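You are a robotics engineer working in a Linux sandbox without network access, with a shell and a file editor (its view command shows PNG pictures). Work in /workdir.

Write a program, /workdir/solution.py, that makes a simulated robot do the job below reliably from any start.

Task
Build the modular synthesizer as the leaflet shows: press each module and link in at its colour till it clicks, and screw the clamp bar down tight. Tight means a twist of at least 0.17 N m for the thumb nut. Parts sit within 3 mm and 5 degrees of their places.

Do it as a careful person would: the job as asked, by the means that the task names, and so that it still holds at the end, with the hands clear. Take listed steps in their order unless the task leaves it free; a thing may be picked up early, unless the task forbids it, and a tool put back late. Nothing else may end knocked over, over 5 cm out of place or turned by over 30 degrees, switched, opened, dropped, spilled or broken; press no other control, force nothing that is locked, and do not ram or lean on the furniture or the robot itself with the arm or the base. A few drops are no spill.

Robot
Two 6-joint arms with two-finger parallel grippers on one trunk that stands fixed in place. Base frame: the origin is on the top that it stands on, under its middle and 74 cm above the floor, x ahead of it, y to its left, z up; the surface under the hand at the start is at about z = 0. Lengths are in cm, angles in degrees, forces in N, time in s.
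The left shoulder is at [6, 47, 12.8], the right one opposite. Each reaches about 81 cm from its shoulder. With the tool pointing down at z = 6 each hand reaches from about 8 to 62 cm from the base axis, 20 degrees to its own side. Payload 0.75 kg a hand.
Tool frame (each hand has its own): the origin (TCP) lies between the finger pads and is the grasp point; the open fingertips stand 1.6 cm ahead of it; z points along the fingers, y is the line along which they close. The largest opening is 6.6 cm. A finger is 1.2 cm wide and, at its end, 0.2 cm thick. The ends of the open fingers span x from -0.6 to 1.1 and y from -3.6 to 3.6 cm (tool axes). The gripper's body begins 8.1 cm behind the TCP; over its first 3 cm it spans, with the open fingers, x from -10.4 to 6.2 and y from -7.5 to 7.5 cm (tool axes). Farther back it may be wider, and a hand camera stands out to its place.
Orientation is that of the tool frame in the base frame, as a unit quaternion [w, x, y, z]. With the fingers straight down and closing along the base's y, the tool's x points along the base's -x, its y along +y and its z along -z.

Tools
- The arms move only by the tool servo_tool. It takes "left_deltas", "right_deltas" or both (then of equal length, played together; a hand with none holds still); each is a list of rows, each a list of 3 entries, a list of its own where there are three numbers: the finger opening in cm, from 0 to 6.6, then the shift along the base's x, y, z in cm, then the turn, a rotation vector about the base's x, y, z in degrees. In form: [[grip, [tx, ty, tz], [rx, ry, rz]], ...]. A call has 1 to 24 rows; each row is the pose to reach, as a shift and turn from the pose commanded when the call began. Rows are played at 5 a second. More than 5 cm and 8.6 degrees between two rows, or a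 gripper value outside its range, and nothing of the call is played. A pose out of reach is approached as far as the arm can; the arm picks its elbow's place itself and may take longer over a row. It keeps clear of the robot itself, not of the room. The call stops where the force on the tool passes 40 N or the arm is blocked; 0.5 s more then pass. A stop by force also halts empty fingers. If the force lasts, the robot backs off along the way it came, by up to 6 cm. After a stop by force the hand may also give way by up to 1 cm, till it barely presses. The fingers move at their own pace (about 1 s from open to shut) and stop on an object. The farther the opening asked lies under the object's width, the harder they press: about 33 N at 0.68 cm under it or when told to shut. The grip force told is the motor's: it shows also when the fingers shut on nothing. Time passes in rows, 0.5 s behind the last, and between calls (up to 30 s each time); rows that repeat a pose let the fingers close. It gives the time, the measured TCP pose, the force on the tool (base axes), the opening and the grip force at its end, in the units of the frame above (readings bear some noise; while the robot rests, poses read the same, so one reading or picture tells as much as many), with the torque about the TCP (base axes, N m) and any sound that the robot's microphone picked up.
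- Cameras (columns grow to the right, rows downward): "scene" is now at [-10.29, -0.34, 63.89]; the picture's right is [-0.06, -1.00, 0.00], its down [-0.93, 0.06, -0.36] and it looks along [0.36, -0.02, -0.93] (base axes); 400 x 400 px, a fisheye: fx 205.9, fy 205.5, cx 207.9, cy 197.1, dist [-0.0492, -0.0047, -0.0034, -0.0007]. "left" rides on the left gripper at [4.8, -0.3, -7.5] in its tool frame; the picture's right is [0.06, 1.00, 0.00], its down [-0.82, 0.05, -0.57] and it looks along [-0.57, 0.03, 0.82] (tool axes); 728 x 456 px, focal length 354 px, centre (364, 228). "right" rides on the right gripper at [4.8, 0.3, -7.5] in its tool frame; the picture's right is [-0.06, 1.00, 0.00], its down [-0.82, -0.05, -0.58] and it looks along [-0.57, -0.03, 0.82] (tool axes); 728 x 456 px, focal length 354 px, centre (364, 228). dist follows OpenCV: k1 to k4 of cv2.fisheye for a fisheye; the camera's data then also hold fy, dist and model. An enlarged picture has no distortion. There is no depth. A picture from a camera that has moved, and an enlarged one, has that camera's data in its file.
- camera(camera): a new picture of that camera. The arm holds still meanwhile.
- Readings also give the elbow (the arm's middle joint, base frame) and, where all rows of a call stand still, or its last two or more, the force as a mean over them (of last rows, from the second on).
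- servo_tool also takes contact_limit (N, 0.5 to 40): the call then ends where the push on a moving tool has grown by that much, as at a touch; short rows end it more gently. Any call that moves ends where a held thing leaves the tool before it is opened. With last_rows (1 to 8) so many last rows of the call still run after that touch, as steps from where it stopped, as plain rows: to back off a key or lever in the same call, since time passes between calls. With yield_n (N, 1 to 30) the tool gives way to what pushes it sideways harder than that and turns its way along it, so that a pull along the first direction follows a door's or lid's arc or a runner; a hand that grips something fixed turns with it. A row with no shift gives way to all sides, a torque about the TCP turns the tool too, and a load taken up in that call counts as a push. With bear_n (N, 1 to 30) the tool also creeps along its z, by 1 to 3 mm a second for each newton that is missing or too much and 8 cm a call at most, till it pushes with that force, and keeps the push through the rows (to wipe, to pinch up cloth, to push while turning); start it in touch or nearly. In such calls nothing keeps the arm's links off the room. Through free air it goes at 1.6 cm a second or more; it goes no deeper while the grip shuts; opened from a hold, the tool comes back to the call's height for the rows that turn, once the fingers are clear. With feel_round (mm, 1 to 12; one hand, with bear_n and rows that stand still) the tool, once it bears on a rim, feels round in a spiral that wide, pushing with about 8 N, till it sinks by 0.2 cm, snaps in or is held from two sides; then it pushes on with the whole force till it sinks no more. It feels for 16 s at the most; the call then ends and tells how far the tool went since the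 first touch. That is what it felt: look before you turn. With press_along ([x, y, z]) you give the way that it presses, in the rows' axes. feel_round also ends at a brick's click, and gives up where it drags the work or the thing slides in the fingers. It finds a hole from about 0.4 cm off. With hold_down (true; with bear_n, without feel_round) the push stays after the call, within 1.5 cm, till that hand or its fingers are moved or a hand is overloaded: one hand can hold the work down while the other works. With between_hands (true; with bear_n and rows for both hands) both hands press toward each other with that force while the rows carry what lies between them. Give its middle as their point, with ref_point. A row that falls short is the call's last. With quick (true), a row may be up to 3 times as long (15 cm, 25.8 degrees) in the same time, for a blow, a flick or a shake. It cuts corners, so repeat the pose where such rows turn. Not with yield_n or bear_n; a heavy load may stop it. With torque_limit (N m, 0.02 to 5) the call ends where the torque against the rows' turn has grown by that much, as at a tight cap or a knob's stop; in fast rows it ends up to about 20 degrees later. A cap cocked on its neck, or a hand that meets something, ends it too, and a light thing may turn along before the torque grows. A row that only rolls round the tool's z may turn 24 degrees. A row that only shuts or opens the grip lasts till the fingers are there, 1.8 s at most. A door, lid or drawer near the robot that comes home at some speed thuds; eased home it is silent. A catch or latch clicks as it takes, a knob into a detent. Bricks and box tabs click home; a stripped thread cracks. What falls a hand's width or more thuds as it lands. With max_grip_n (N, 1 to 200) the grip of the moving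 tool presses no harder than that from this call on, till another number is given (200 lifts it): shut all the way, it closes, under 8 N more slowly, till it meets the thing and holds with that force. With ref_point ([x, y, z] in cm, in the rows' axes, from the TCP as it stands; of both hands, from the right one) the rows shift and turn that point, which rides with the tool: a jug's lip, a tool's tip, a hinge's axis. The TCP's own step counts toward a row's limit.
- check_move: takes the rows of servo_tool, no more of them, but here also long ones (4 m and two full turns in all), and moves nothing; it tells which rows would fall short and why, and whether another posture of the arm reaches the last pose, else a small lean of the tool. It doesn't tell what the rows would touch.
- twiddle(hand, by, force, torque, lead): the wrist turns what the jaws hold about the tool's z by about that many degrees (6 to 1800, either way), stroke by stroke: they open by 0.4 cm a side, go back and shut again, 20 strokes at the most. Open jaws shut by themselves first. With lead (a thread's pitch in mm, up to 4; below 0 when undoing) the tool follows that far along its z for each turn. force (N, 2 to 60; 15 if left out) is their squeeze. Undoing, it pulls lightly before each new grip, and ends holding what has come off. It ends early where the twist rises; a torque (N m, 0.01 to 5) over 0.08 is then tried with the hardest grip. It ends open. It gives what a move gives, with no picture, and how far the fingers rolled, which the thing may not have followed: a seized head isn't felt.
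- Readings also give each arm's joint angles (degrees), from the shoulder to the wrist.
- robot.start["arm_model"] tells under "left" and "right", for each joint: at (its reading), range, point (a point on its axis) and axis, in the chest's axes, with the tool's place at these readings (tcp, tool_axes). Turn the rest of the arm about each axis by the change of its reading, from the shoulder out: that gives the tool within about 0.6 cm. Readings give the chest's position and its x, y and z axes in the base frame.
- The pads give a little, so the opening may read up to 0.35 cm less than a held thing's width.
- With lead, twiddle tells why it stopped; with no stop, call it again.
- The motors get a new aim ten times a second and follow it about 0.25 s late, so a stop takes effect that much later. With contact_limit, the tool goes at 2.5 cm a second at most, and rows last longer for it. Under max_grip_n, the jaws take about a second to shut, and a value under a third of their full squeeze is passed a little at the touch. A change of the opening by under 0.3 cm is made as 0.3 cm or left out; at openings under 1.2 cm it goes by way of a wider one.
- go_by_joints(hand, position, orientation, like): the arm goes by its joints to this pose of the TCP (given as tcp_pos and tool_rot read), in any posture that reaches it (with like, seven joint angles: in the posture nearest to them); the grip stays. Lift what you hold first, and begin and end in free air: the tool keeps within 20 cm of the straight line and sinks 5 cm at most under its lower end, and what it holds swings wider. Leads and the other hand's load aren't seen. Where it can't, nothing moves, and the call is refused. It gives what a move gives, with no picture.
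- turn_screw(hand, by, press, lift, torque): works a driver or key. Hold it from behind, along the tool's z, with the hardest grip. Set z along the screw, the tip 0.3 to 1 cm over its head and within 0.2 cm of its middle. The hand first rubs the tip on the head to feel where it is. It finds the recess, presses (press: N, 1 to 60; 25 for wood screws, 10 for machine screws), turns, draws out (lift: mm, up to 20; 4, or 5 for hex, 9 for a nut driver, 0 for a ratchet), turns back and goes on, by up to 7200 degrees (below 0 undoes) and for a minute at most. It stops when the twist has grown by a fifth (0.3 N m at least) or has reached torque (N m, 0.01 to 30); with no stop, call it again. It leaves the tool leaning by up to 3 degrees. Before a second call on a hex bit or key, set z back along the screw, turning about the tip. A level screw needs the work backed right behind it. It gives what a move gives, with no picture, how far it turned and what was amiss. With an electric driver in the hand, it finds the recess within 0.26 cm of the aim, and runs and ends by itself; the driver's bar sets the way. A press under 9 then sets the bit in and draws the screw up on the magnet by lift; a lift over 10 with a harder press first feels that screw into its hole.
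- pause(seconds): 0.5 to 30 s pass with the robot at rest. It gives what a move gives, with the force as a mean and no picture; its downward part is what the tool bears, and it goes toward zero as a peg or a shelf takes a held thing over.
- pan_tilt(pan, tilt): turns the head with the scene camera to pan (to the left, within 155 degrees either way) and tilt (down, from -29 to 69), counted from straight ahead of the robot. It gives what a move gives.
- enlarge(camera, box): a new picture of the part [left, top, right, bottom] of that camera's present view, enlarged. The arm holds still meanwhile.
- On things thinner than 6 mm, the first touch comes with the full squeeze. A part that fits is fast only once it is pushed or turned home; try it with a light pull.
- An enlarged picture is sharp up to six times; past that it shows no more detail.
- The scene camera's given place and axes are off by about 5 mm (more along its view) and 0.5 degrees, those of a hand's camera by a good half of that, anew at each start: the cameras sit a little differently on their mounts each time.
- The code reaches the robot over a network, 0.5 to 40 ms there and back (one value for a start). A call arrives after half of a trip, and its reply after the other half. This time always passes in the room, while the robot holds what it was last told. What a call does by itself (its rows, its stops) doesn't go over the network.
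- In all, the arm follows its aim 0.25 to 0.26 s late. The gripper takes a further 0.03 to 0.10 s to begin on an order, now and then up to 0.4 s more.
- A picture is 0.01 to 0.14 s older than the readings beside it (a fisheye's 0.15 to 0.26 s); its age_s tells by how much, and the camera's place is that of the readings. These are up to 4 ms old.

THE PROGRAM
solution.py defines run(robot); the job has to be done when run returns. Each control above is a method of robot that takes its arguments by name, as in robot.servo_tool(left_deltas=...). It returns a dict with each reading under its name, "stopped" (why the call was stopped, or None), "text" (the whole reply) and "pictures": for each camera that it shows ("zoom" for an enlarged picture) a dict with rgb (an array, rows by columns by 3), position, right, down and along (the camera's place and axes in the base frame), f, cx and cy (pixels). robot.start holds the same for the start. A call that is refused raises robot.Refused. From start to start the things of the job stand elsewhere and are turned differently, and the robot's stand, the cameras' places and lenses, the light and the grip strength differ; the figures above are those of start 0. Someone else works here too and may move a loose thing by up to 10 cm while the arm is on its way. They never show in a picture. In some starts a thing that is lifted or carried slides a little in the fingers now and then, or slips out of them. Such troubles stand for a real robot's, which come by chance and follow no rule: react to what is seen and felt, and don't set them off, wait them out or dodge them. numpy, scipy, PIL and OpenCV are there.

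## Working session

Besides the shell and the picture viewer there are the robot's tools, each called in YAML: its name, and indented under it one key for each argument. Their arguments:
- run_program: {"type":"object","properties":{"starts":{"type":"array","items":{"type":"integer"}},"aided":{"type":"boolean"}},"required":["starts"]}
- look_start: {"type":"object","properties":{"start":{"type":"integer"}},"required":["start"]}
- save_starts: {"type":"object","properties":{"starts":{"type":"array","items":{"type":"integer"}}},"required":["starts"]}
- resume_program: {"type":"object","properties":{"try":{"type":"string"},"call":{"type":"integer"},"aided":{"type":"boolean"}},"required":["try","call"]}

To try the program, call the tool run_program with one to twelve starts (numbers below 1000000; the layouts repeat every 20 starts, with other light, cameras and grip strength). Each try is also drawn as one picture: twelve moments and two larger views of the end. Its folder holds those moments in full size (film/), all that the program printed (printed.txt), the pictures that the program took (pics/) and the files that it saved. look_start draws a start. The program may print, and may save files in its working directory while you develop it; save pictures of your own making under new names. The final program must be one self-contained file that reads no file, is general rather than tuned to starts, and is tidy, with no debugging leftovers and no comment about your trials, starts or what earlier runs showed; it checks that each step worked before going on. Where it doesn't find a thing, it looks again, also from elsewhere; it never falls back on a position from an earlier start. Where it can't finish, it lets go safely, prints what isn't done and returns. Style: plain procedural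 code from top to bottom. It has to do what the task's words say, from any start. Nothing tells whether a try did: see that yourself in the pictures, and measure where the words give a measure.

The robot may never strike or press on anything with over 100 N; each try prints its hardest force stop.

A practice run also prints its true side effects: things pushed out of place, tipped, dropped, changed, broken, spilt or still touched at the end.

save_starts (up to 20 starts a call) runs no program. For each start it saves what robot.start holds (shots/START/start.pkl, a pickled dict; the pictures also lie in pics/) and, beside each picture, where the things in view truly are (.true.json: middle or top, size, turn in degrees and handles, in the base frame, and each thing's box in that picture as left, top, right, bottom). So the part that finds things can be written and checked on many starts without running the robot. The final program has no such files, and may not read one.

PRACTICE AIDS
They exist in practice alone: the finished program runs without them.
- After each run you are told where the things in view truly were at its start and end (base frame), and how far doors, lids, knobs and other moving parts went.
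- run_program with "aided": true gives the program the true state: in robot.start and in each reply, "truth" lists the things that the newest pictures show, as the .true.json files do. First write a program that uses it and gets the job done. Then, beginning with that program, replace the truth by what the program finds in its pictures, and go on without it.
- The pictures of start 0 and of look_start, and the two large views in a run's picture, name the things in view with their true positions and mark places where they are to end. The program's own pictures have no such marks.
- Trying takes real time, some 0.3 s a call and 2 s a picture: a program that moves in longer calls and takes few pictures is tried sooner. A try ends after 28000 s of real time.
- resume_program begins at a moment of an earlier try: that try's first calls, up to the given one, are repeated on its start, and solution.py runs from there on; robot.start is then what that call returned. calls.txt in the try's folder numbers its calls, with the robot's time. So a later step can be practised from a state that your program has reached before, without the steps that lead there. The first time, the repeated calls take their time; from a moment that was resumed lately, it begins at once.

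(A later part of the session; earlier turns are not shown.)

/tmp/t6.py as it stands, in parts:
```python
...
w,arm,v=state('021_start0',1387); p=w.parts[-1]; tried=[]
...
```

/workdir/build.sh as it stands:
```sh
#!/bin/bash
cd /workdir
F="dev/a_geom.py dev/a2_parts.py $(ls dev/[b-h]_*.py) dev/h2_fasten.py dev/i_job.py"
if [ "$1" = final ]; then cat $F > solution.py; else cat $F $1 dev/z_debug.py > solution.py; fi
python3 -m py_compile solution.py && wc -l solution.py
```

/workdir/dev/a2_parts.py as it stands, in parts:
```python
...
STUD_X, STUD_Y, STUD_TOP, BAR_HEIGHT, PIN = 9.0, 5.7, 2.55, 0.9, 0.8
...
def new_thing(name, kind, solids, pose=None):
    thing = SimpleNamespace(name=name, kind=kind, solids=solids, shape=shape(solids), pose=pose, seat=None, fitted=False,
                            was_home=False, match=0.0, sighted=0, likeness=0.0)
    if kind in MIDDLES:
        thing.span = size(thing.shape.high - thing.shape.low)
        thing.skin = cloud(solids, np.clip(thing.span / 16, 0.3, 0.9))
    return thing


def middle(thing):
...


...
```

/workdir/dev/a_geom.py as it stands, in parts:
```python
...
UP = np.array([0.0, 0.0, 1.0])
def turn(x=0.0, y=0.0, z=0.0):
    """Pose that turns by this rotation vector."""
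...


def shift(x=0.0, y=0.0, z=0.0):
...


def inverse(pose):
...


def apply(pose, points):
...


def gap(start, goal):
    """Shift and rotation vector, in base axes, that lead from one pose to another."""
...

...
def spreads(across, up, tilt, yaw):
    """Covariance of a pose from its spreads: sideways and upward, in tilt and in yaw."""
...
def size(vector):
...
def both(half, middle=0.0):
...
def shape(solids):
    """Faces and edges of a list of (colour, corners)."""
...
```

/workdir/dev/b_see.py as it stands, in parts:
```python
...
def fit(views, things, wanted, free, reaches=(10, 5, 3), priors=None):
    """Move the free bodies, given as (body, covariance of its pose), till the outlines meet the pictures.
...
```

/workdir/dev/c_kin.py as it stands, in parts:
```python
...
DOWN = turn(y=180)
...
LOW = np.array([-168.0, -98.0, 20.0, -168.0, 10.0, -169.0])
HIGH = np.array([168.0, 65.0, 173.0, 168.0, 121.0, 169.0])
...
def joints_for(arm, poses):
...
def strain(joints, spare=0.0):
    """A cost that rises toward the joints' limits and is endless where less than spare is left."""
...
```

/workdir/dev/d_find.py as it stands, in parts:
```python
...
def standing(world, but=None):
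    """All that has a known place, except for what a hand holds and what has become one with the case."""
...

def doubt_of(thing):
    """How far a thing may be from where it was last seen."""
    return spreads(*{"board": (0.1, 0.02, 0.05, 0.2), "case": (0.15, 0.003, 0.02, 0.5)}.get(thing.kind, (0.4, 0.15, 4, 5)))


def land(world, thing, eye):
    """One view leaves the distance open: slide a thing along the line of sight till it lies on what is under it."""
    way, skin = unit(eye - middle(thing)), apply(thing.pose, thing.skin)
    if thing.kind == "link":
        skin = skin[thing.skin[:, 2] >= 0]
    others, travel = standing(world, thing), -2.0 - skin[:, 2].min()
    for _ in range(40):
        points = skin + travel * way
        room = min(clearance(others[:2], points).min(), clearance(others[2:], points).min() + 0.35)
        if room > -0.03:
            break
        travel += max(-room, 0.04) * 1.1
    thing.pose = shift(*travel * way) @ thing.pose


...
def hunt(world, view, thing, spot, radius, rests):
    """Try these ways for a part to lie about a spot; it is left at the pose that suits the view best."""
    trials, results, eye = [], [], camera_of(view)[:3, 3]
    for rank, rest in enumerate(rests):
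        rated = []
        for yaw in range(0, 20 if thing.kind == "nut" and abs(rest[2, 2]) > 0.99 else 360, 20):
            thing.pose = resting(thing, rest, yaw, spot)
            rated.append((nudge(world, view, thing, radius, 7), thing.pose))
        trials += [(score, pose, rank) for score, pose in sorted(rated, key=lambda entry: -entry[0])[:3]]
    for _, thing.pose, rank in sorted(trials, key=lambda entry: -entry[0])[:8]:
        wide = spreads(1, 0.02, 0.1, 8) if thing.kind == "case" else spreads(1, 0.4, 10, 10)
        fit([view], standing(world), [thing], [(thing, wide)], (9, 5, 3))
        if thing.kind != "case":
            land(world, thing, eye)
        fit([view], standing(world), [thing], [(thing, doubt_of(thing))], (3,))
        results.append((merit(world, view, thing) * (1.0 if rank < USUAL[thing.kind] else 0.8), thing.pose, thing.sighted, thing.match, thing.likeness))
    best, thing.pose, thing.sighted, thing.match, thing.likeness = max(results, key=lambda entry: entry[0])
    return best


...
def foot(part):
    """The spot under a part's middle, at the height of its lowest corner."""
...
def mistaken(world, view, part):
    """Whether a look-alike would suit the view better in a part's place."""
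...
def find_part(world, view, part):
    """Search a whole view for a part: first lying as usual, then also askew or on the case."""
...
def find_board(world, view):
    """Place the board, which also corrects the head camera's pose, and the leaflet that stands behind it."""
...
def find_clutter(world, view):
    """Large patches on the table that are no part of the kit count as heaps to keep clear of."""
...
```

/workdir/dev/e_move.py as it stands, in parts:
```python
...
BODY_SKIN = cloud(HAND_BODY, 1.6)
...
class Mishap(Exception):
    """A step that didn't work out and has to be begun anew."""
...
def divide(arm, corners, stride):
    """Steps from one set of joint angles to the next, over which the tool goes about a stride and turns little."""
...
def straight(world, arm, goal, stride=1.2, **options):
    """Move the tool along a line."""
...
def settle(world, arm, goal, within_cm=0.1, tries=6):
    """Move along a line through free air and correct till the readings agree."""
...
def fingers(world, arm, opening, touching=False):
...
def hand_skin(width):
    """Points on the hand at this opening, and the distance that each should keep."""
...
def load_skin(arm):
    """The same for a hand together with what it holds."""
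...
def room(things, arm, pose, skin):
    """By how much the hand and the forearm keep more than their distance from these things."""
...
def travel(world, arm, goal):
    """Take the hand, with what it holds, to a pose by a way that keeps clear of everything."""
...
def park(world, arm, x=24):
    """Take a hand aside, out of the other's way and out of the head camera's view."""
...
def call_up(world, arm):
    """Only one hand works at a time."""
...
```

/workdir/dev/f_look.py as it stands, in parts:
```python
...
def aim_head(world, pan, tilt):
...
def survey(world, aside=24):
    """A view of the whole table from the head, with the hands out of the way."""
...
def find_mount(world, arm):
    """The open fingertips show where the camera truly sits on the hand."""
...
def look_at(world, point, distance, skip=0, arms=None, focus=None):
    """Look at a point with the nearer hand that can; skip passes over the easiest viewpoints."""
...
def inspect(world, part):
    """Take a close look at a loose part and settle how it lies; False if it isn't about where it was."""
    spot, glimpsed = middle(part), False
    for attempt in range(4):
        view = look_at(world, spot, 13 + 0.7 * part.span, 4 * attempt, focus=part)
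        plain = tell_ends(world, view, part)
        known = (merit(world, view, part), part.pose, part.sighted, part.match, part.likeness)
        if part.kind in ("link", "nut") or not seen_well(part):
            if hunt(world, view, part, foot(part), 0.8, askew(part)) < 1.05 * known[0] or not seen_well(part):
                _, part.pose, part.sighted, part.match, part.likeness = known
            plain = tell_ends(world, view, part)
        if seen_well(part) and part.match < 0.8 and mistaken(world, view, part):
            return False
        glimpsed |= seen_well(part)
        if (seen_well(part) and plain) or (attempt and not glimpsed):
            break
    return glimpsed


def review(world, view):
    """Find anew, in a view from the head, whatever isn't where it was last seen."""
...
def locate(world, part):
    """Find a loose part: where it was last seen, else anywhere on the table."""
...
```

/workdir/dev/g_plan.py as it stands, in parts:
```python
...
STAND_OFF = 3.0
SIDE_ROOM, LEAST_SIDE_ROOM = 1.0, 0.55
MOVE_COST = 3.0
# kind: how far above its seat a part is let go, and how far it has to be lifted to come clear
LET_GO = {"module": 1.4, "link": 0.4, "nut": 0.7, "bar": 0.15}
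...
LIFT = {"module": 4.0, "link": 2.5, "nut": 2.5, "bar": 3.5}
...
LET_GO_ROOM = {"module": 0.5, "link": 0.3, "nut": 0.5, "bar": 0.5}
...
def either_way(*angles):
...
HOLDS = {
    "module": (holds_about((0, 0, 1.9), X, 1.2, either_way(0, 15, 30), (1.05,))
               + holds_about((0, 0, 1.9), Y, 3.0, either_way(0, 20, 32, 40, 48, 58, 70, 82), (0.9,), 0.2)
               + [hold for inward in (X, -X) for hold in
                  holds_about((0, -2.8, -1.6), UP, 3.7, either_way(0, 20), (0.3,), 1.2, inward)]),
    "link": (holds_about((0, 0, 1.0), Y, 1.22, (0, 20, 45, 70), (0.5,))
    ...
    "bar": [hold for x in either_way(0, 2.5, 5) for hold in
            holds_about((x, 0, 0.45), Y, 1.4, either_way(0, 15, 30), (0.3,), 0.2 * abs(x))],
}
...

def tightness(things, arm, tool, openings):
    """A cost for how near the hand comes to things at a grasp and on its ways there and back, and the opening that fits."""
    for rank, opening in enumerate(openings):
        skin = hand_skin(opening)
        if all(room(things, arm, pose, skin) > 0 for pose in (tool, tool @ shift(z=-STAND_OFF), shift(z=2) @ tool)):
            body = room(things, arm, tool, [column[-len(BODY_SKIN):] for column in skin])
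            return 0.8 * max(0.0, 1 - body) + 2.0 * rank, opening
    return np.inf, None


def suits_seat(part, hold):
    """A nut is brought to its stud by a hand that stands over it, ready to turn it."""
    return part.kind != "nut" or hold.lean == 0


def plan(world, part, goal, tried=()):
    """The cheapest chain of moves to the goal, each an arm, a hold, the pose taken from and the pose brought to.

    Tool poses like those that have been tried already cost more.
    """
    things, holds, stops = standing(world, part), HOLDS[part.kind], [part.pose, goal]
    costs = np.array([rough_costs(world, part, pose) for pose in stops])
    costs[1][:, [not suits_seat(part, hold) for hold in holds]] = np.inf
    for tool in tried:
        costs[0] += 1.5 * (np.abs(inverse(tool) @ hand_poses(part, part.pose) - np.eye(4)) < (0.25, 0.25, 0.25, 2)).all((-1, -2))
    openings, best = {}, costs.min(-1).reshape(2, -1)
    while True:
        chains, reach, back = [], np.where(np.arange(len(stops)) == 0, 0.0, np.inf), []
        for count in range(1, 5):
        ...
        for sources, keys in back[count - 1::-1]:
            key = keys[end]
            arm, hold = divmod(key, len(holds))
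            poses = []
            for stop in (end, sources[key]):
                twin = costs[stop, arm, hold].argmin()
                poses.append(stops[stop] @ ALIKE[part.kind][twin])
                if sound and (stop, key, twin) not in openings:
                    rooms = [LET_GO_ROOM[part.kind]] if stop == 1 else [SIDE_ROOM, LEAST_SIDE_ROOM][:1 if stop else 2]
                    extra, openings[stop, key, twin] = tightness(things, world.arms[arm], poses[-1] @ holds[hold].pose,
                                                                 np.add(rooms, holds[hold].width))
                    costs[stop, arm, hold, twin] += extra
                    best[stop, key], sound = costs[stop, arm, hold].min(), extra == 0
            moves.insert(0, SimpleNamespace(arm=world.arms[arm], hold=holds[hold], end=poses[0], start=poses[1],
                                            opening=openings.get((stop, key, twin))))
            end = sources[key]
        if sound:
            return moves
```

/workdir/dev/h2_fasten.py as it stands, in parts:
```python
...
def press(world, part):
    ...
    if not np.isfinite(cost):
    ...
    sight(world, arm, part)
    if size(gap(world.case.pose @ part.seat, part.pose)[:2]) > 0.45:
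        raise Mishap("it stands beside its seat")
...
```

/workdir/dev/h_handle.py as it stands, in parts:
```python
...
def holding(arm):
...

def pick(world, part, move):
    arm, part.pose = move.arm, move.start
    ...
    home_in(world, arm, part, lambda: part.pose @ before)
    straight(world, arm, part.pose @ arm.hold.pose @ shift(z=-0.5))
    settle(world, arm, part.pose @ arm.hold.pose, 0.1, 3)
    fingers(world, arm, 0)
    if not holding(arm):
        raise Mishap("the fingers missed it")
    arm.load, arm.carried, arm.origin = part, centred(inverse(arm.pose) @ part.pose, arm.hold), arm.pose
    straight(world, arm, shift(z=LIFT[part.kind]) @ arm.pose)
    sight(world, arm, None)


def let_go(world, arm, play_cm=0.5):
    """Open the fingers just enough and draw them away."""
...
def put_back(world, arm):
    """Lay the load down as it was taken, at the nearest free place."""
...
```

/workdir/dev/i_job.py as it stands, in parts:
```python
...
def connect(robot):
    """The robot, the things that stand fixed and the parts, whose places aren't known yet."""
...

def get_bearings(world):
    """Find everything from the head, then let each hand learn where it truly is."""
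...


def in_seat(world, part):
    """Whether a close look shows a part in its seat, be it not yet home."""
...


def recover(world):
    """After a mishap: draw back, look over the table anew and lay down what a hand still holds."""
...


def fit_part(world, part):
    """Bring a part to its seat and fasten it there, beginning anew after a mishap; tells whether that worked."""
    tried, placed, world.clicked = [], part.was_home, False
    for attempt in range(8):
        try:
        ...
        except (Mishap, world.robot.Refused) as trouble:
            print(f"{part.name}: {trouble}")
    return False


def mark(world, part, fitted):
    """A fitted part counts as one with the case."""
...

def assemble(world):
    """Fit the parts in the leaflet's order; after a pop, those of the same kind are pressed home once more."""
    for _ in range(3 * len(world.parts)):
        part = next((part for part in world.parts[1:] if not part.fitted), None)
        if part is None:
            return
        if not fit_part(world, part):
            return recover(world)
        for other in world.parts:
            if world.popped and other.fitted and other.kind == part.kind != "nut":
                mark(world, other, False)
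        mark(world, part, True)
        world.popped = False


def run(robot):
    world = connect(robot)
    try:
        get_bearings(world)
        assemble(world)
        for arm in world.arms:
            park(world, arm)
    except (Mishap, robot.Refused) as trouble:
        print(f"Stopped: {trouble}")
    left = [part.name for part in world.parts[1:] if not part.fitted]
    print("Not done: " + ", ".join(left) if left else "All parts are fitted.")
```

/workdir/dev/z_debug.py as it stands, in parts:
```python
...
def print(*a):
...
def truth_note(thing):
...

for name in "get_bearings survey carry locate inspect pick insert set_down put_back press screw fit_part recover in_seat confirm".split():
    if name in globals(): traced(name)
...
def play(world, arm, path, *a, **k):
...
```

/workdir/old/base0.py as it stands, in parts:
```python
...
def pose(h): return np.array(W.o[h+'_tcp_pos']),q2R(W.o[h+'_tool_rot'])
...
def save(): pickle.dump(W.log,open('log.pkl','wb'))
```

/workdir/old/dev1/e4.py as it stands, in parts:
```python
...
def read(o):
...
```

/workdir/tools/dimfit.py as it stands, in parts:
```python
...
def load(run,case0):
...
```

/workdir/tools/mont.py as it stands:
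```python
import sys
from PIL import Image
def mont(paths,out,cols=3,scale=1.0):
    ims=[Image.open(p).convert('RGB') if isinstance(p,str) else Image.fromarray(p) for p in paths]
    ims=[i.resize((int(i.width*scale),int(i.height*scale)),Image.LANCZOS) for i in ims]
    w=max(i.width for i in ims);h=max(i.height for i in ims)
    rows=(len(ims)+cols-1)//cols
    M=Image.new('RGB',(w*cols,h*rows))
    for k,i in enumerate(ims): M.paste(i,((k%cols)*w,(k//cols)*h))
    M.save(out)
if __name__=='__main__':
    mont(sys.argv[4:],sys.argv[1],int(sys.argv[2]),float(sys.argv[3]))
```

```bash
cd /workdir; python3 - <<'E'
def sub(f,a,b):
    s=open(f).read(); assert s.count(a)==1,(f,a,s.count(a))
    open(f,'w').write(s.replace(a,b))
sub('dev/h2_fasten.py','''    if size(gap(world.case.pose @ part.seat, part.pose)[:2]) > 0.45:''','''    if part.kind == "link" and size(gap(world.case.pose @ part.seat, part.pose)[:2]) > 0.45:''')
sub('dev/a2_parts.py','''np.clip(thing.span / 16, 0.3, 0.9)''','''np.clip(np.cbrt(np.prod(thing.shape.high - thing.shape.low)) / 7, 0.3, 0.9)''')
s=open('dev/g_plan.py').read()
a=s.index('def tightness'); b=s.index('def suits_seat')
s=s[:a]+'''def tightness(world, part, arm, tool, width, side_rooms):
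    """A cost for how near the hand comes to things at a grasp and on its ways there and back, and the opening that fits."""
    things = standing(world, part)
    for side_room in side_rooms:
        skin = hand_skin(width + side_room)
        if all(room(things, arm, pose, skin) > 0 for pose in (tool, tool @ shift(z=-STAND_OFF), shift(z=2) @ tool)):
            body = room(things, arm, tool, [column[-len(BODY_SKIN):] for column in skin])
            cost = 0.8 * max(0.0, 1 - body) + 4 * max(0.0, 0.8 - room([world.stand], arm, tool, skin))
            return cost + 2.0 * (side_room == SIDE_ROOMS[-1]), width + side_room
    return np.inf, None


'''+s[b:]
s=s.replace('SIDE_ROOM, LEAST_SIDE_ROOM = 1.0, 0.55\n','# By how much the fingers open wider than a part: as a rule, and what may be chosen from to pick it up.\nSIDE_ROOM, SIDE_ROOMS = 1.0, (1.5, 1.0, 0.55)\n')
s=s.replace('''                    rooms = [LET_GO_ROOM[part.kind]] if stop == 1 else [SIDE_ROOM, LEAST_SIDE_ROOM][:1 if stop else 2]
                    extra, openings[stop, key, twin] = tightness(things, world.arms[arm], poses[-1] @ holds[hold].pose,
                                                                 np.add(rooms, holds[hold].width))
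''','''                    side_rooms = {0: SIDE_ROOMS, 1: [LET_GO_ROOM[part.kind]]}.get(stop, [SIDE_ROOM])
                    extra, openings[stop, key, twin] = tightness(world, part, world.arms[arm], poses[-1] @ holds[hold].pose,
                                                                 holds[hold].width, side_rooms)
''')
s=s.replace('things, holds, stops = standing(world, part), HOLDS[part.kind], [part.pose, goal]','holds, stops = HOLDS[part.kind], [part.pose, goal]')
open('dev/g_plan.py','w').write(s)
sub('dev/h_handle.py','''    straight(world, arm, part.pose @ arm.hold.pose @ shift(z=-0.5))
    settle(world, arm, part.pose @ arm.hold.pose, 0.1, 3)
''','''    grasp = part.pose @ arm.hold.pose
    straight(world, arm, grasp @ shift(z=-0.5))
    if (inverse(arm.pose) @ grasp)[2, 3] > 1.0 and arm.force @ grasp[:3, 2] < -10:
        raise Mishap("a finger has met it")
    settle(world, arm, grasp, 0.1, 3)
''')
sub('dev/i_job.py','for attempt in range(8):','for attempt in range(10):')
sub('dev/i_job.py','''            print(f"{part.name}: {trouble}")
''','''            print(f"{part.name}: {trouble}")
            part.mishaps += 1
''')
sub('dev/a2_parts.py','was_home=False, match=0.0','was_home=False, mishaps=0, match=0.0')
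sub('dev/f_look.py','4 * attempt, focus=part)','4 * ((attempt + part.mishaps) % 4), focus=part)')
E
./build.sh; for r in runs/023*; do echo -n "${r#runs/023_} "; awk '/STROKE/{l=$0} /confirm (left|right) .*nut/{split(l,a,"STROKE"); split(a[2],b," "); printf "%s deg %s Nm idle %s | ", b[1],b[2],b[4]}' $r/log.txt; echo; done; grep "confirm right.*nut\|confirm left.*nut" -A1 runs/023_start32/log.txt | grep -o "[a-z]* thumb nut [0-9]*/[^;]*"; python3 /tmp/t6.py; python3 /tmp/t8.py nut 8 1
```

```text
1926 solution.py
start10 
start14 
start19 
start21 
start22 
start23 
start24 
start25 
start26 
start28 
start32 
start33 
start6 red link 0.8 plan l w1.8 l0 c1.5 (2/0) t91 to [24. 20.  2.] > l w3.0 l48 c0.9 (42/48) t90 to [29.  7.  7.]
start7 yellow link 0.8 plan l w1.8 l0 c1.5 (1/0) t91 to [30. 20.  2.] > l w3.0 l48 c0.9 (42/48) t90 to [28.  3.  7.]
start9 red link 1.8 plan l w1.8 l0 c1.5 (0/0) t90 to [13. 13.  1.] > l w3.0 l48 c0.9 (42/48) t90 to [29. -3.  7.]
plan l w3.0 l58 c0.9 (31/58) t89 to [29.  6.  7.]
[-66.55 -24.82 158.32 -42.5   24.1   61.59]
plan l w3.0 l58 c0.9 (31/58) t89 to [29.  6.  7.]
[-66.55 -24.82 158.32 -42.5   24.1   61.59]
plan l w3.0 l90 c0.2 (1/0) t89 to [12.  6.  1.] > l w3.0 l48 c0.9 (42/48) t90 to [29.  6.  7.]
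[-79.85  -5.45 133.04  -3.69  54.54  15.33]
plan l w3.0 l58 c0.9 (31/58) t89 to [29.  6.  7.]
[-66.55 -24.82 158.32 -42.5   24.1   61.59]
{1: 6, 2: 5, 3: 13} 58
```

```bash
cd /workdir; cat > tools/twist.sh <<'E'
for r in runs/$1*; do echo -n "${r#runs/} "; awk '/STROKE/{l=$0} /confirm/&&l{split(l,a,"STROKE"); split(a[2],b," "); printf "%s deg %s Nm idle %s | ", b[1],b[2],b[4]; l=""}' $r/log.txt; echo; done
E
bash tools/twist.sh 023; grep -A1 "confirm" runs/023_start32/log.txt | grep -o "[a-z]* thumb nut [0-9]*/[^;]*" | tail -4; grep STROKE runs/023_start32/log.txt | tail -4 | cut -c1-200
```

```text
023_start10 2245 deg 0.26 Nm idle 0.15 | 2194 deg 0.32 Nm idle 0.1 | 
023_start14 2205 deg 0.26 Nm idle 0.15 | 2188 deg 0.25 Nm idle 0.125 | 
023_start19 2175 deg 0.3 Nm idle 0.155 | 2195 deg 0.28 Nm idle 0.16 | 
023_start21 2241 deg 0.25 Nm idle 0.11 | 2181 deg 0.26 Nm idle 0.13 | 
023_start22 2169 deg 0.26 Nm idle 0.11 | 2197 deg 0.28 Nm idle 0.12 | 
023_start23 2204 deg 0.26 Nm idle 0.16 | 2183 deg 0.27 Nm idle 0.095 | 
023_start24 2177 deg 0.26 Nm idle 0.13 | 2196 deg 0.3 Nm idle 0.125 | 
023_start25 2182 deg 0.34 Nm idle 0.11 | 2200 deg 0.35 Nm idle 0.12 | 
023_start26 2185 deg 0.26 Nm idle 0.12 | 2181 deg 0.33 Nm idle 0.16 | 
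023_start28 2155 deg 0.26 Nm idle 0.11 | 2181 deg 0.3 Nm idle 0.14 | 
023_start32 2513 deg 0.28 Nm idle 0.09 | 2211 deg 0.31 Nm idle 0.12 | 
023_start33 2177 deg 0.28 Nm idle 0.115 | 2169 deg 0.28 Nm idle 0.11 | 
right thumb nut 45/0.67 err [ 0.1  -0.04  0.09] tilt 1/0
left thumb nut 58/0.86 err [0.07 0.19 0.27] tilt 1/0
right thumb nut 61/0.80 err [0.09 0.05 0.1 ] tilt 1/0
[852 1076s]     STROKE 1279 0.03 idle 0.12  w 2.34 grip 28.8 case [33.68 -5.59] 91.3
[878 1111s]     STROKE 1598 0.03 idle 0.12  w 2.38 grip 28.6 case [33.67 -5.6 ] 91.3
[904 1147s]     STROKE 1919 0.03 idle 0.12  w 2.38 grip 29.3 case [33.66 -5.6 ] 91.6
[929 1181s]     STROKE 2211 0.31 idle 0.12 [0.12 0.11 0.11 0.18 0.45 0.41] w 2.36 grip 29.2 case [33.66 -5.6 ] 91.7
```

```bash
cd /workdir; ls runs/023_start32/film | tail -4; python3 tools/mont.py view/a.png 2 0.7 $(ls runs/023_start32/film/* | tail -2)
```

```text
08_876s.png
09_1023s.png
10_1258s.png
11_1503s.png
```

View /workdir/view/a.png

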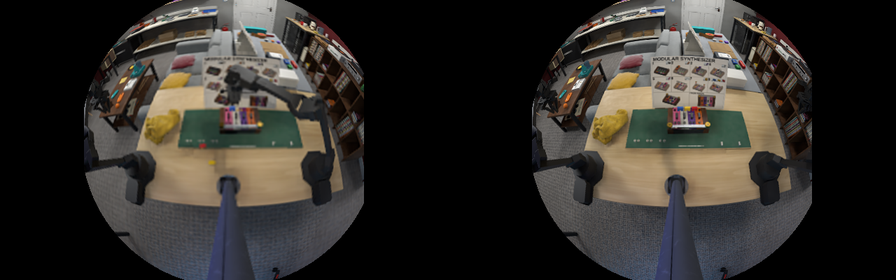

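```bash
cd /workdir; python3 -c "
from PIL import Image
im=Image.open('runs/023_start32/film.png'); print(im.size); w,h=im.size; im.crop((0,int(h*0.55),w,h)).save('view/a.png')"; grep -E "STROKE|confirm|screw|LOWER.*nut" runs/023_start32/log.txt | sed -n '/nut/,$p' | head -16 | cut -c1-170
```

```text
(1280, 1000)
[452 588s]       LOWER left thumb nut -0.02 [-0.    0.03] F 1.0
[471 610s]   STROKE 324 0.05 idle 0.08  w 2.34 grip 28.9 case [33.55 -5.38] 91.4
[473 612s]   screw  left thumb nut
[507 654s]     STROKE 644 0.08 idle 0.09 [0.13 0.16 0.13 0.14 0.13 0.07] w 2.38 grip 29.5 case [33.56 -5.39] 91.3
[533 690s]     STROKE 963 0.07 idle 0.09  w 2.38 grip 29.2 case [33.56 -5.38] 91.5
[566 729s]     STROKE 1283 0.07 idle 0.09  w 2.32 grip 28.7 case [33.58 -5.37] 91.5
[595 767s]     STROKE 1603 0.06 idle 0.09  w 2.38 grip 29.4 case [33.6  -5.37] 91.5
[628 806s]     STROKE 1923 0.07 idle 0.09  w 2.38 grip 29.2 case [33.61 -5.35] 91.5
[657 843s]     STROKE 2243 0.07 idle 0.09  w 2.34 grip 29.1 case [33.63 -5.35] 91.5
[690 881s]     STROKE 2513 0.28 idle 0.09 [0.29 0.18 0.24 0.26 0.34 0.39] w 2.34 grip 28.8 case [33.67 -5.34] 91.5
[692 884s]     confirm  right left thumb nut
[738 932s]       LOWER right thumb nut 0.06 [0.06 0.06] F -2.5
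[757 953s]   STROKE 320 0.04 idle 0.115  w 2.34 grip 29.1 case [33.7 -5.6] 90.9
[759 956s]   screw  right thumb nut
[797 1003s]     STROKE 639 0.02 idle 0.12  w 2.38 grip 29.0 case [33.67 -5.58] 91.1
[823 1038s]     STROKE 959 0.01 idle 0.12  w 2.39 grip 29.1 case [33.67 -5.6 ] 91.1
```

View /workdir/view/a.png

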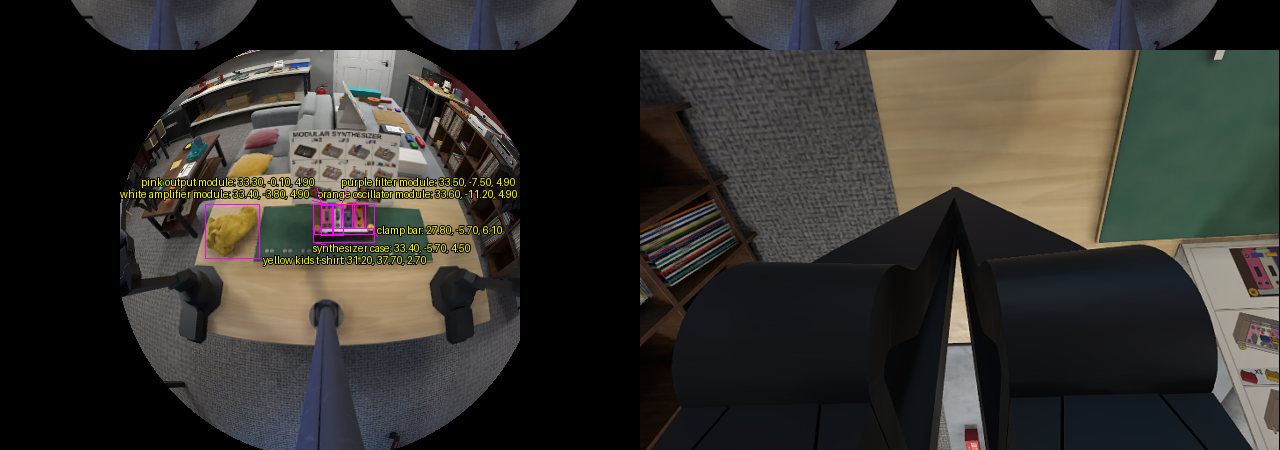

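```bash
cd /workdir; python3 - <<'E'
def sub(f,a,b):
    s=open(f).read(); assert s.count(a)==1,(f,a,s.count(a))
    open(f,'w').write(s.replace(a,b))
sub('dev/h_handle.py','''def pick(world, part, move):''','''def tip_over(world, arm, bar):
    """Lay a bar that stands on its edge flat: take it near its top and tilt it to the side that has more room."""
    fingers(world, arm, BAR_HEIGHT + SIDE_ROOM)
    settle(world, arm, shift(z=0.5) @ arm.pose)
    fingers(world, arm, 0)
    pivot, things = shift(*foot(bar)), standing(world, bar)
    tilted = [shift(z=0.6) @ pivot @ turn(*bar.pose[:3, 0] * tilt) @ inverse(pivot) @ arm.pose for tilt in both(46)]
    straight(world, arm, shift(z=0.6) @ arm.pose)
    straight(world, arm, max(tilted, key=lambda pose: room(things, arm, pose, hand_skin(2)) - strain(joints_for(arm, pose))))
    let_go(world, arm, SIDE_ROOM)


def pick(world, part, move):''')
sub('dev/h_handle.py','''    fingers(world, arm, 0)
    if not holding(arm):
''','''    fingers(world, arm, 0)
    if part.kind == "bar" and abs(arm.width + 0.1 - BAR_HEIGHT) < 0.15:
        tip_over(world, arm, part)
        raise Mishap("it stood on its edge")
    if not holding(arm):
''')
s=open('dev/i_job.py').read()
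a=s.index('def get_bearings'); b=s.index('def in_seat')
s=s[:a]+'''def find_all(world, view):
    """Find the kit in a view from the head: the large things first, and last those that are easily mistaken."""
    if not (find_board(world, view) and find_part(world, view, world.case)):
        raise Mishap("the board with the case can't be found")
    for kinds in (("bar",), ("module",), ("link", "nut")):
        if "link" in kinds:
            find_clutter(world, view)
        for part in sorted(world.parts, key=lambda part: "white" in part.name):
            if part.kind in kinds:
                find_part(world, view, part)


def calibrate(world, arm):
    """Let a hand learn where its camera sits and where it truly is."""
    for x in (9, 6, 13):
        call_up(world, arm)
        travel(world, arm, shift(x, 0.47 * arm.shoulder[1], 18) @ DOWN)
        if find_mount(world, arm):
            break
    for distance, skip in ((30, 0), (22, 3)):
        look_at(world, middle(world.case) + 2 * UP, distance, skip, [arm])


def get_bearings(world):
    """Raise the hands, find the kit and calibrate both hands; failing that, look again with the head turned."""
    for arm in world.arms:
        play(world, arm, divide(arm, [arm.joints, np.clip(arm.joints + (0, -14, 10, 0, 0, 0), LOW, HIGH)], 3.0))
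    for pan, tilt, aside in ((0, 62, 24), (6, 58, 4), (-6, 65, 4)):
        try:
            aim_head(world, pan, tilt)
            find_all(world, survey(world, aside))
            for arm in world.arms:
                calibrate(world, arm)
            return True
        except (Mishap, world.robot.Refused) as trouble:
            print(f"Getting its bearings: {trouble}")
    return False


'''+s[b:]
a=s.index('def assemble')
s=s[:a]+'''def assemble(world):
    """Fit the parts in the leaflet's order; after a pop, those of the same kind are pressed home once more."""
    for _ in range(3 * len(world.parts)):
        part = next((part for part in world.parts[1:] if not part.fitted), None)
        if part is None or not fit_part(world, part):
            return
        for other in world.parts:
            if world.popped and other.fitted and other.kind == part.kind != "nut":
                mark(world, other, False)
        mark(world, part, True)
        world.popped = False


def wind_up(world):
    """Lay down what a hand still holds and take both hands clear."""
    for _ in range(3):
        with contextlib.suppress(Mishap, world.robot.Refused):
            draw_back(world)
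            for arm in world.arms:
                if arm.load:
                    put_back(world, arm)
                park(world, arm)
            return


def run(robot):
    world = connect(robot)
    if get_bearings(world):
        assemble(world)
    wind_up(world)
    left = [part.name for part in world.parts[1:] if not part.fitted]
    print("Not done: " + ", ".join(left) if left else "All parts are fitted.")
'''
a=s.index('def recover'); b=s.index('def fit_part')
s=s[:a]+'''def draw_back(world):
    """Take the hands off whatever they are close to."""
    for arm in world.arms:
        if arm.load and not holding(arm):
            arm.load.pose, arm.load = None, None
        if arm.load and room(standing(world), arm, arm.pose, load_skin(arm)) < 1.0:
            straight(world, arm, shift(z=LIFT[arm.load.kind]) @ arm.pose)
        elif not arm.load and room(standing(world), arm, arm.pose, hand_skin(arm.width)) < 1.0:
            let_go(world, arm)


def recover(world):
    """After a mishap: draw back, look over the table anew and lay down what a hand still holds."""
    draw_back(world)
    review(world, survey(world))
    for arm in world.arms:
        if arm.load:
            put_back(world, arm)


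'''+s[b:]
open('dev/i_job.py','w').write(s)
sub('dev/z_debug.py','recover in_seat confirm','recover in_seat confirm tip_over')
E
cat > /tmp/edge.py <<'E'

def assemble(world):
    bar = world.parts[5]
    for tilt, h in ((70, 3.8), (78, 4.9), (62, 2.6)):
        locate(world, bar)
        move = plan(world, bar, world.case.pose @ shift(z=LET_GO["bar"]) @ bar.seat)[0]
        arm = move.arm
        try:
            pick(world, bar, move)
        except Mishap as e:
            print("! pick:", e, arm.width)
            recover(world); locate(world, bar); print("! after", truth_note(bar))
            pick(world, bar, plan(world, bar, world.case.pose @ shift(z=LET_GO["bar"]) @ bar.seat)[0]); print("! picked", arm.width)
            return
        c = middle(bar); goal = np.array([12, -18, h])
        ax = bar.pose[:3, 0]
        ps = [shift(*goal) @ turn(*ax * t) @ shift(*-c) @ arm.pose for t in both(tilt)]
        p = min(ps, key=lambda p: float(strain(joints_for(arm, p))) + (p[0, 2] < 0) * 0.1)
        print("! joints", joints_for(arm, p))
        travel(world, arm, shift(z=3) @ p); settle(world, arm, p, 0.2)
        arm.load = None; fingers(world, arm, 4.0); straight(world, arm, arm.pose @ shift(z=-3))
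        bar.pose = None
        recover(world); print("! dropped", truth_note(bar))
E
./build.sh /tmp/edge.py
```

```text
1990 solution.py
```

run_program:
  starts: [2]
  aided: true

```text
start 2: the program ran to its end; ended at 163 s after 133 calls; force stops 2, the hardest at 52 N; side effects: none; picture: runs/024_start2/film.png
truly, at the start (base frame, cm): synthesizer case middle [33.3, 2.9, 4.5], turned -90.0 degrees; clamp bar middle [20.8, -17.6, 2.4], turned -90.0 degrees; orange oscillator module middle [32.8, -30.5, 2.8], turned -64.0 degrees; purple filter module middle [34.3, 19.9, 4.1], turned -92.0 degrees; white amplifier module middle [34.3, 28.4, 4.1], turned -88.0 degrees; pink output module middle [34.3, -14.1, 4.1], turned -93.0 degrees; thumb nut middle [13.4, 9.1, 0.8], turned -69.0 degrees; thumb nut middle [15.1, 2.1, 0.8], turned -45.0 degrees; red shorting link middle [7.6, 21.3, 0.6], turned -63.0 degrees; yellow shorting link middle [12.9, 15.5, 0.6], turned -111.0 degrees; blue shorting link middle [19.1, 26.8, 1.7], turned -161.0 degrees; yellow kids t-shirt middle [31.2, 47.7, 2.7], its own corners (two of the hem, then the upper outer ends) [[24.3, 49.2, 0.1], [37.8, 58.7, 0.7], [38.8, 45.0, 0.2], [31.0, 46.4, 0.1]], the middle of its top edge [37.4, 44.9, 0.6], 20% lying open; synthesizer kit board middle [30.8, 2.9, 1.0], turned -90.0 degrees; stickers stock case middle [73.5, -25.0, 4.0], turned 0.0 degrees; synthesizer leaflet middle [53.9, 2.9, 13.3], turned -90.0 degrees
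truly, at the end (base frame, cm): synthesizer case middle [33.3, 2.9, 4.5], turned -90.0 degrees; clamp bar middle [14.4, -18.0, 0.5], turned -87.0 degrees; orange oscillator module middle [32.8, -30.5, 2.8], turned -64.0 degrees; purple filter module middle [34.3, 19.9, 4.1], turned -92.0 degrees; white amplifier module middle [34.3, 28.4, 4.1], turned -88.0 degrees; pink output module middle [34.3, -14.1, 4.1], turned -93.0 degrees; thumb nut middle [13.4, 9.1, 0.8], turned -69.0 degrees; thumb nut middle [15.1, 2.1, 0.8], turned -45.0 degrees; red shorting link middle [7.6, 21.3, 0.6], turned -63.0 degrees; yellow shorting link middle [12.9, 15.5, 0.6], turned -111.0 degrees; blue shorting link middle [19.1, 26.8, 1.7], turned -161.0 degrees; synthesizer kit board middle [30.8, 2.9, 1.0], turned -90.0 degrees; yellow kids t-shirt middle [31.2, 47.7, 2.7], its own corners (two of the hem, then the upper outer ends) [[24.3, 49.2, 0.1], [37.8, 58.7, 0.7], [38.8, 45.0, 0.2], [31.0, 46.4, 0.1]], the middle of its top edge [37.4, 44.9, 0.6], 20% lying open
! joints [109.04  27.35 116.09 -46.    89.42  51.72]
! dropped err [0.05 0.16 0.24] tilt 17/0
! pick: the fingers missed it 0.41
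! after err [0.06 0.28 0.3 ] tilt 15/0
!    1838, in assemble
   1447, in pick
<run_path>.Mishap: the fingers missed it
   1987, in run
   1826, in run
   1842, in assemble
   1441, in pick
   931, in settle
<run_path>.Mishap: the right hand was stopped

! calls 133 cpu 20
```

```bash
cd /workdir; f() { sed 's/err \[[^]]*\] | /| /; s/  */ /g' | cut -c1-${1:-230}; }; sed -n '/dropped/,$p' runs/024_start2/log.txt | grep -E "look|plan|reply|MISHAP|settle" | sed -E 's/look.*(clamp bar [0-9]+\/[^;]*).*/\1/' | f 170; L=$(ls runs/024_start2/L0*.jpg | tail -7); echo $L; python3 tools/mont.py view/a.png 2 0.8 $(echo $L | cut -d' ' -f1,3,5,7)
```

```text
[71 97s] clamp bar 128/0.52 err [-0. 0.22 0.2 ] tilt 17/0
[71 97s] plan r w1.4 l0 (17/0) from [ 13.02 -18.1 0.27] t17 to [39.1 2.95 5.76]
[75 103s] clamp bar 195/0.92 err [0.09 0.41 0.23] tilt 13/0
[79 106s] clamp bar 169/0.89 err [0.02 0.49 0.17] tilt 18/0
[83 109s] clamp bar 197/0.82 err [0.04 0.58 0.13] tilt 24/0
[86 111s] clamp bar 198/0.68 err [0.1 0.83 0.07] tilt 32/0
[92 117s] settle left [ 0.05 -0.15 -0.01 -0.23 -0.06 -0.3 ] [-2.1 8.1 -2.6]
[96 122s] settle left [ 0.27 -0.09 -0.33 -0.13 -0.01 -0.31] [-14.9 -7.6 38. ]
[97 123s] reply servo_tool ['stops so far: 1, the hardest at 52 N', 'stopped in row 1 (right hand): the force on the tool passed its limit at 52 N (the readings are from 
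[97 123s] MISHAP the fingers missed it
[113 143s] clamp bar 129/0.54 err [0.06 0.28 0.3 ] tilt 15/0
[113 143s] plan r w1.4 l-15 (19/15) from [ 14.57 -17.74 0.37] t15 to [39.1 3. 5.76]
[117 149s] clamp bar 177/0.84 err [0.07 0.25 0.26] tilt 11/0
[119 150s] clamp bar 130/0.84 err [0.03 0.18 0.18] tilt 16/0
[126 156s] clamp bar 182/0.77 err [0.07 0.31 0.1 ] tilt 23/0
[130 160s] clamp bar 180/0.64 err [0.13 0.59 0.05] tilt 32/0
[133 163s] reply servo_tool ['stops so far: 2, the hardest at 52 N', 'stopped in row 2 (right hand): the force on the tool passed its limit at 46 N (the readings are from
[133 163s] MISHAP the right hand was stopped
 931, in settle
runs/024_start2/L0083.jpg runs/024_start2/L0086.jpg runs/024_start2/L0113.jpg runs/024_start2/L0117.jpg runs/024_start2/L0119.jpg runs/024_start2/L0126.jpg runs/024_start2/L0130.jpg
```

View /workdir/view/a.png

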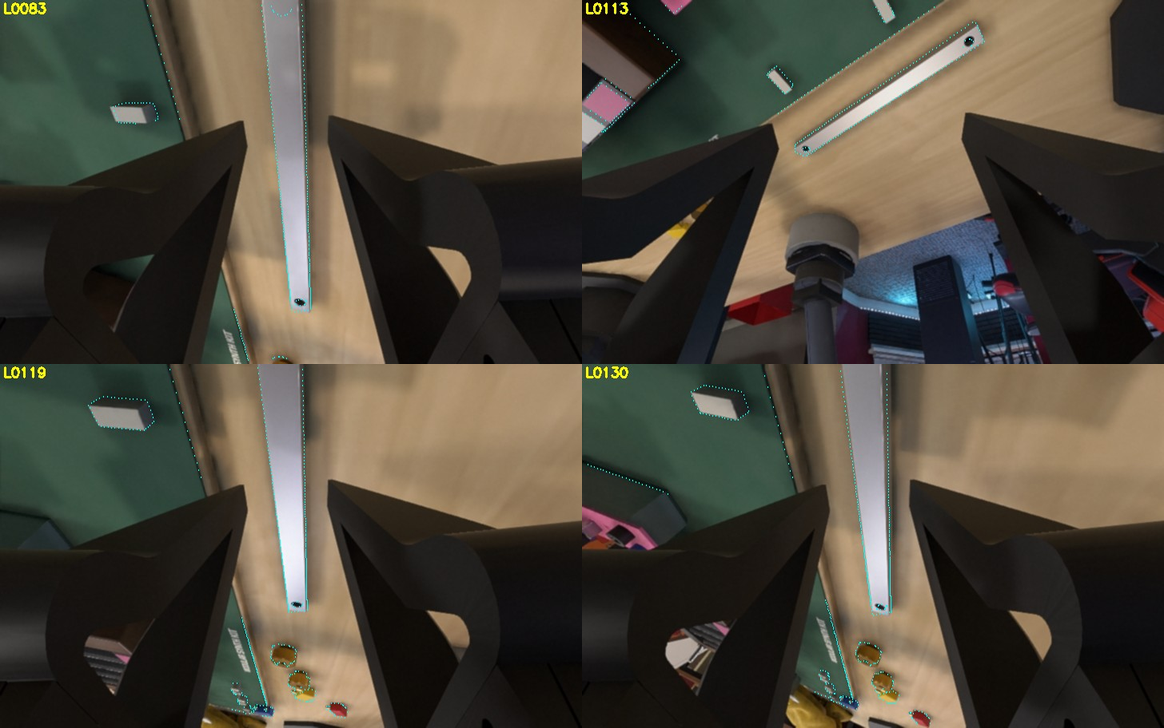

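```bash
cd /workdir; python3 - <<'E'
def sub(f,a,b):
    s=open(f).read(); assert s.count(a)==1,(f,a,s.count(a))
    open(f,'w').write(s.replace(a,b))
s=open('dev/d_find.py').read()
a=s.index('def doubt_of'); b=s.index('def land')
s=s[:a]+'''def doubt_of(thing, guessed=False):
    """How far a thing may be from where it was last seen, or from a mere guess.

    The bar's sides mirror their surroundings, so its outline doesn't tell its roll: it is taken to lie on a face.
    """
    if guessed:
        doubt = spreads(1, 0.02, 0.1, 8) if thing.kind == "case" else spreads(1, 0.4, 10, 10)
    else:
        doubt = spreads(*{"board": (0.1, 0.02, 0.05, 0.2), "case": (0.15, 0.003, 0.02, 0.5)}.get(thing.kind, (0.4, 0.15, 4, 5)))
    free = block_diag(np.eye(3), np.eye(3) - 0.99 * (thing.kind == "bar") * np.outer(thing.pose[:3, 0], thing.pose[:3, 0]))
    return free @ doubt @ free


'''+s[b:]
s=s.replace('''        wide = spreads(1, 0.02, 0.1, 8) if thing.kind == "case" else spreads(1, 0.4, 10, 10)
        fit([view], standing(world), [thing], [(thing, wide)], (9, 5, 3))''','''        fit([view], standing(world), [thing], [(thing, doubt_of(thing, guessed=True))], (9, 5, 3))''')
open('dev/d_find.py','w').write(s)
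sub('dev/g_plan.py','either_way(0, 15, 30), (0.3,), 0.2 * abs(x))','either_way(0, 15, 30), (0.25,), 0.2 * abs(x))')
sub('dev/h_handle.py','''    grasp = part.pose @ arm.hold.pose
''','''    grasp = part.pose @ arm.hold.pose
    grasp = shift(z=max(0.0, -room([world.table, world.board], arm, grasp, hand_skin(arm.width)))) @ grasp
''')
E
./build.sh /tmp/edge.py
```

```text
1998 solution.py
```

run_program:
  starts: [2]
  aided: true

```text
start 2: the program ran to its end; ended at 73 s after 49 calls; force stops 0; side effects: ms bar is still touched; picture: runs/025_start2/film.png
truly, at the start (base frame, cm): synthesizer case middle [33.3, 2.9, 4.5], turned -90.0 degrees; clamp bar middle [20.8, -17.6, 2.4], turned -90.0 degrees; orange oscillator module middle [32.8, -30.5, 2.8], turned -64.0 degrees; purple filter module middle [34.3, 19.9, 4.1], turned -92.0 degrees; white amplifier module middle [34.3, 28.4, 4.1], turned -88.0 degrees; pink output module middle [34.3, -14.1, 4.1], turned -93.0 degrees; thumb nut middle [13.4, 9.1, 0.8], turned -69.0 degrees; thumb nut middle [15.1, 2.1, 0.8], turned -45.0 degrees; red shorting link middle [7.6, 21.3, 0.6], turned -63.0 degrees; yellow shorting link middle [12.9, 15.5, 0.6], turned -111.0 degrees; blue shorting link middle [19.1, 26.8, 1.7], turned -161.0 degrees; yellow kids t-shirt middle [31.2, 47.7, 2.7], its own corners (two of the hem, then the upper outer ends) [[24.3, 49.2, 0.1], [37.8, 58.7, 0.7], [38.8, 45.0, 0.2], [31.0, 46.4, 0.1]], the middle of its top edge [37.4, 44.9, 0.6], 20% lying open; synthesizer kit board middle [30.8, 2.9, 1.0], turned -90.0 degrees; stickers stock case middle [73.5, -25.0, 4.0], turned 0.0 degrees; synthesizer leaflet middle [53.9, 2.9, 13.3], turned -90.0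 degrees
truly, at the end (base frame, cm): synthesizer case middle [33.3, 2.9, 4.5], turned -90.0 degrees; clamp bar middle [12.0, -18.3, 4.4], turned -88.0 degrees; orange oscillator module middle [32.8, -30.5, 2.8], turned -64.0 degrees; purple filter module middle [34.3, 19.9, 4.1], turned -92.0 degrees; white amplifier module middle [34.3, 28.4, 4.1], turned -88.0 degrees; pink output module middle [34.3, -14.1, 4.1], turned -93.0 degrees; red shorting link middle [7.6, 21.3, 0.6], turned -63.0 degrees; yellow shorting link middle [12.9, 15.5, 0.6], turned -111.0 degrees; blue shorting link middle [19.1, 26.8, 1.7], turned -161.0 degrees; synthesizer kit board middle [30.8, 2.9, 1.0], turned -90.0 degrees; yellow kids t-shirt middle [31.2, 47.7, 2.7], its own corners (two of the hem, then the upper outer ends) [[24.3, 49.2, 0.1], [37.8, 58.7, 0.7], [38.8, 45.0, 0.2], [31.0, 46.4, 0.1]], the middle of its top edge [37.4, 44.9, 0.6], 20% lying open
! joints [110.5   30.76 115.   -47.27  93.62  55.52]
!    1995, in run
   1834, in run
   1857, in assemble
   938, in settle
<run_path>.Mishap: the right hand was stopped

! calls 49 cpu 14
```

```bash
cd /workdir; cat > /tmp/edge.py <<'E'

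def assemble(world):
    bar = world.parts[5]
    locate(world, bar)
    move = plan(world, bar, world.case.pose @ shift(z=LET_GO["bar"]) @ bar.seat)[0]
    arm = move.arm
    pick(world, bar, move)
    c = middle(bar); goal = apply(world.case.pose, (0, -6.2, 1.7))
    ax = bar.pose[:3, 0]
    ps = [shift(*goal) @ turn(*ax * t) @ shift(*-c) @ arm.pose for t in both(70)]
    p = max(ps, key=lambda p: p[0, 2])
    print("! joints", joints_for(arm, p))
    with contextlib.suppress(Mishap):
        travel(world, arm, shift(z=3) @ p); settle(world, arm, p, 0.2)
    arm.load = None; fingers(world, arm, 2.0); straight(world, arm, arm.pose @ shift(z=-3), stride=0.3)
    bar.pose = None
    recover(world); print("! dropped", bar.pose is not None and truth_note(bar))
    fit_part(world, bar)
E
./build.sh /tmp/edge.py
```

```text
1993 solution.py
```

run_program:
  starts: [2]
  aided: true

```text
start 2: the program ran to its end; ended at 165 s after 117 calls; force stops 0; side effects: none; picture: runs/026_start2/film.png
truly, at the start (base frame, cm): synthesizer case middle [33.3, 2.9, 4.5], turned -90.0 degrees; clamp bar middle [20.8, -17.6, 2.4], turned -90.0 degrees; orange oscillator module middle [32.8, -30.5, 2.8], turned -64.0 degrees; purple filter module middle [34.3, 19.9, 4.1], turned -92.0 degrees; white amplifier module middle [34.3, 28.4, 4.1], turned -88.0 degrees; pink output module middle [34.3, -14.1, 4.1], turned -93.0 degrees; thumb nut middle [13.4, 9.1, 0.8], turned -69.0 degrees; thumb nut middle [15.1, 2.1, 0.8], turned -45.0 degrees; red shorting link middle [7.6, 21.3, 0.6], turned -63.0 degrees; yellow shorting link middle [12.9, 15.5, 0.6], turned -111.0 degrees; blue shorting link middle [19.1, 26.8, 1.7], turned -161.0 degrees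; yellow kids t-shirt middle [31.2, 47.7, 2.7], its own corners (two of the hem, then the upper outer ends) [[24.3, 49.2, 0.1], [37.8, 58.7, 0.7], [38.8, 45.0, 0.2], [31.0, 46.4, 0.1]], the middle of its top edge [37.4, 44.9, 0.6], 20% lying open; synthesizer kit board middle [30.8, 2.9, 1.0], turned -90.0 degrees; stickers stock case middle [73.5, -25.0, 4.0], turned 0.0 degrees; synthesizer leaflet middle [53.9, 2.9, 13.3], turned -90.0 degrees
truly, at the end (base frame, cm): synthesizer case middle [33.3, 2.9, 4.5], turned -90.0 degrees; clamp bar middle [39.1, 2.8, 6.1], turned -90.0 degrees; orange oscillator module middle [32.8, -30.5, 2.8], turned -64.0 degrees; purple filter module middle [34.3, 19.9, 4.1], turned -92.0 degrees; white amplifier module middle [34.3, 28.4, 4.1], turned -88.0 degrees; pink output module middle [34.3, -14.1, 4.1], turned -93.0 degrees; red shorting link middle [7.6, 21.3, 0.6], turned -63.0 degrees; yellow shorting link middle [12.9, 15.5, 0.6], turned -111.0 degrees; blue shorting link middle [19.1, 26.8, 1.7], turned -161.0 degrees; yellow kids t-shirt middle [31.2, 47.7, 2.7], its own corners (two of the hem, then the upper outer ends) [[24.3, 49.2, 0.1], [37.8, 58.7, 0.7], [38.8, 45.0, 0.2], [31.0, 46.4, 0.1]], the middle of its top edge [37.4, 44.9, 0.6], 20% lying open
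! joints [ 87.7   55.94  55.05 -66.2   97.04  16.95]
! dropped err [-0.77 -0.1   1.23] tilt 10/0
clamp bar: no hand can take it as it lies
Not done: orange module, purple module, white module, pink module, clamp bar, left thumb nut, right thumb nut, blue link, yellow link, red link
! calls 117 cpu 28
```

```bash
cd /workdir; f() { sed 's/err \[[^]]*\] | /| /; s/  */ /g' | cut -c1-${1:-230}; }; sed -n '/dropped/,$p' runs/026_start2/log.txt | grep -E "look|plan|reply|MISHAP|find|hunt|LOWER" | sed -E 's/look.*(clamp bar [0-9]+\/[^;]*).*/\1/' | f 150 | head -14
```

```text
[65 100s] clamp bar 99/0.23 err [-0.77 -0.1 1.23] tilt 10/0
[65 100s] hunt clamp bar 44 [28.43 2.7 5.56] tilt 1 81/0.86/0.97
[65 100s] plan None
[65 100s] MISHAP no hand can take it as it lies
[78 120s] clamp bar 86/0.79 err [ 0.11 -0.06 -0.14] tilt 1/0
[78 120s] plan l w1.4 l0 (1/0) from [28.61 2.85 5.21] t1 to [39.06 2.87 5.76]
[82 127s] clamp bar 154/0.87 err [-0.01 0.11 0.01] tilt 0/0
[84 128s] clamp bar 144/0.88 err [-0.06 0.1 0.03] tilt 0/0
[89 134s] clamp bar 158/0.95 err [-0.06 0.26 -0.08] tilt 1/1 | carried [ 0.15 0.02 -0.18 -0.15 -1.29 -0.19] w 1.3 like 0.90
[91 136s] clamp bar 160/0.96 err [-0.02 0.16 0.02] tilt 0/0 | carried [ 0.05 0.02 -0.19 -0.23 -1.01 -0.24] w 1.3 like 0.90
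[97 141s] clamp bar 169/0.93 err [ 0.12 0.16 -0.04] tilt 0/0 | carried [ 0.01 0.01 -0.18 -0.03 -0.93 -0.18] w 1.3 like 0.86
[99 142s] clamp bar 138/0.96 err [ 0.16 0.14 -0.09] tilt 0/1 | carried [ 0.03 0.01 -0.18 0.24 -0.98 -0.15] w 1.3 like 0.87
[111 153s] LOWER clamp bar -0.28 [0.12 0. ] F 4.0
[114 156s] clamp bar 194/0.97 err [ 0.14 0.36 -0.02] tilt 1/0
```

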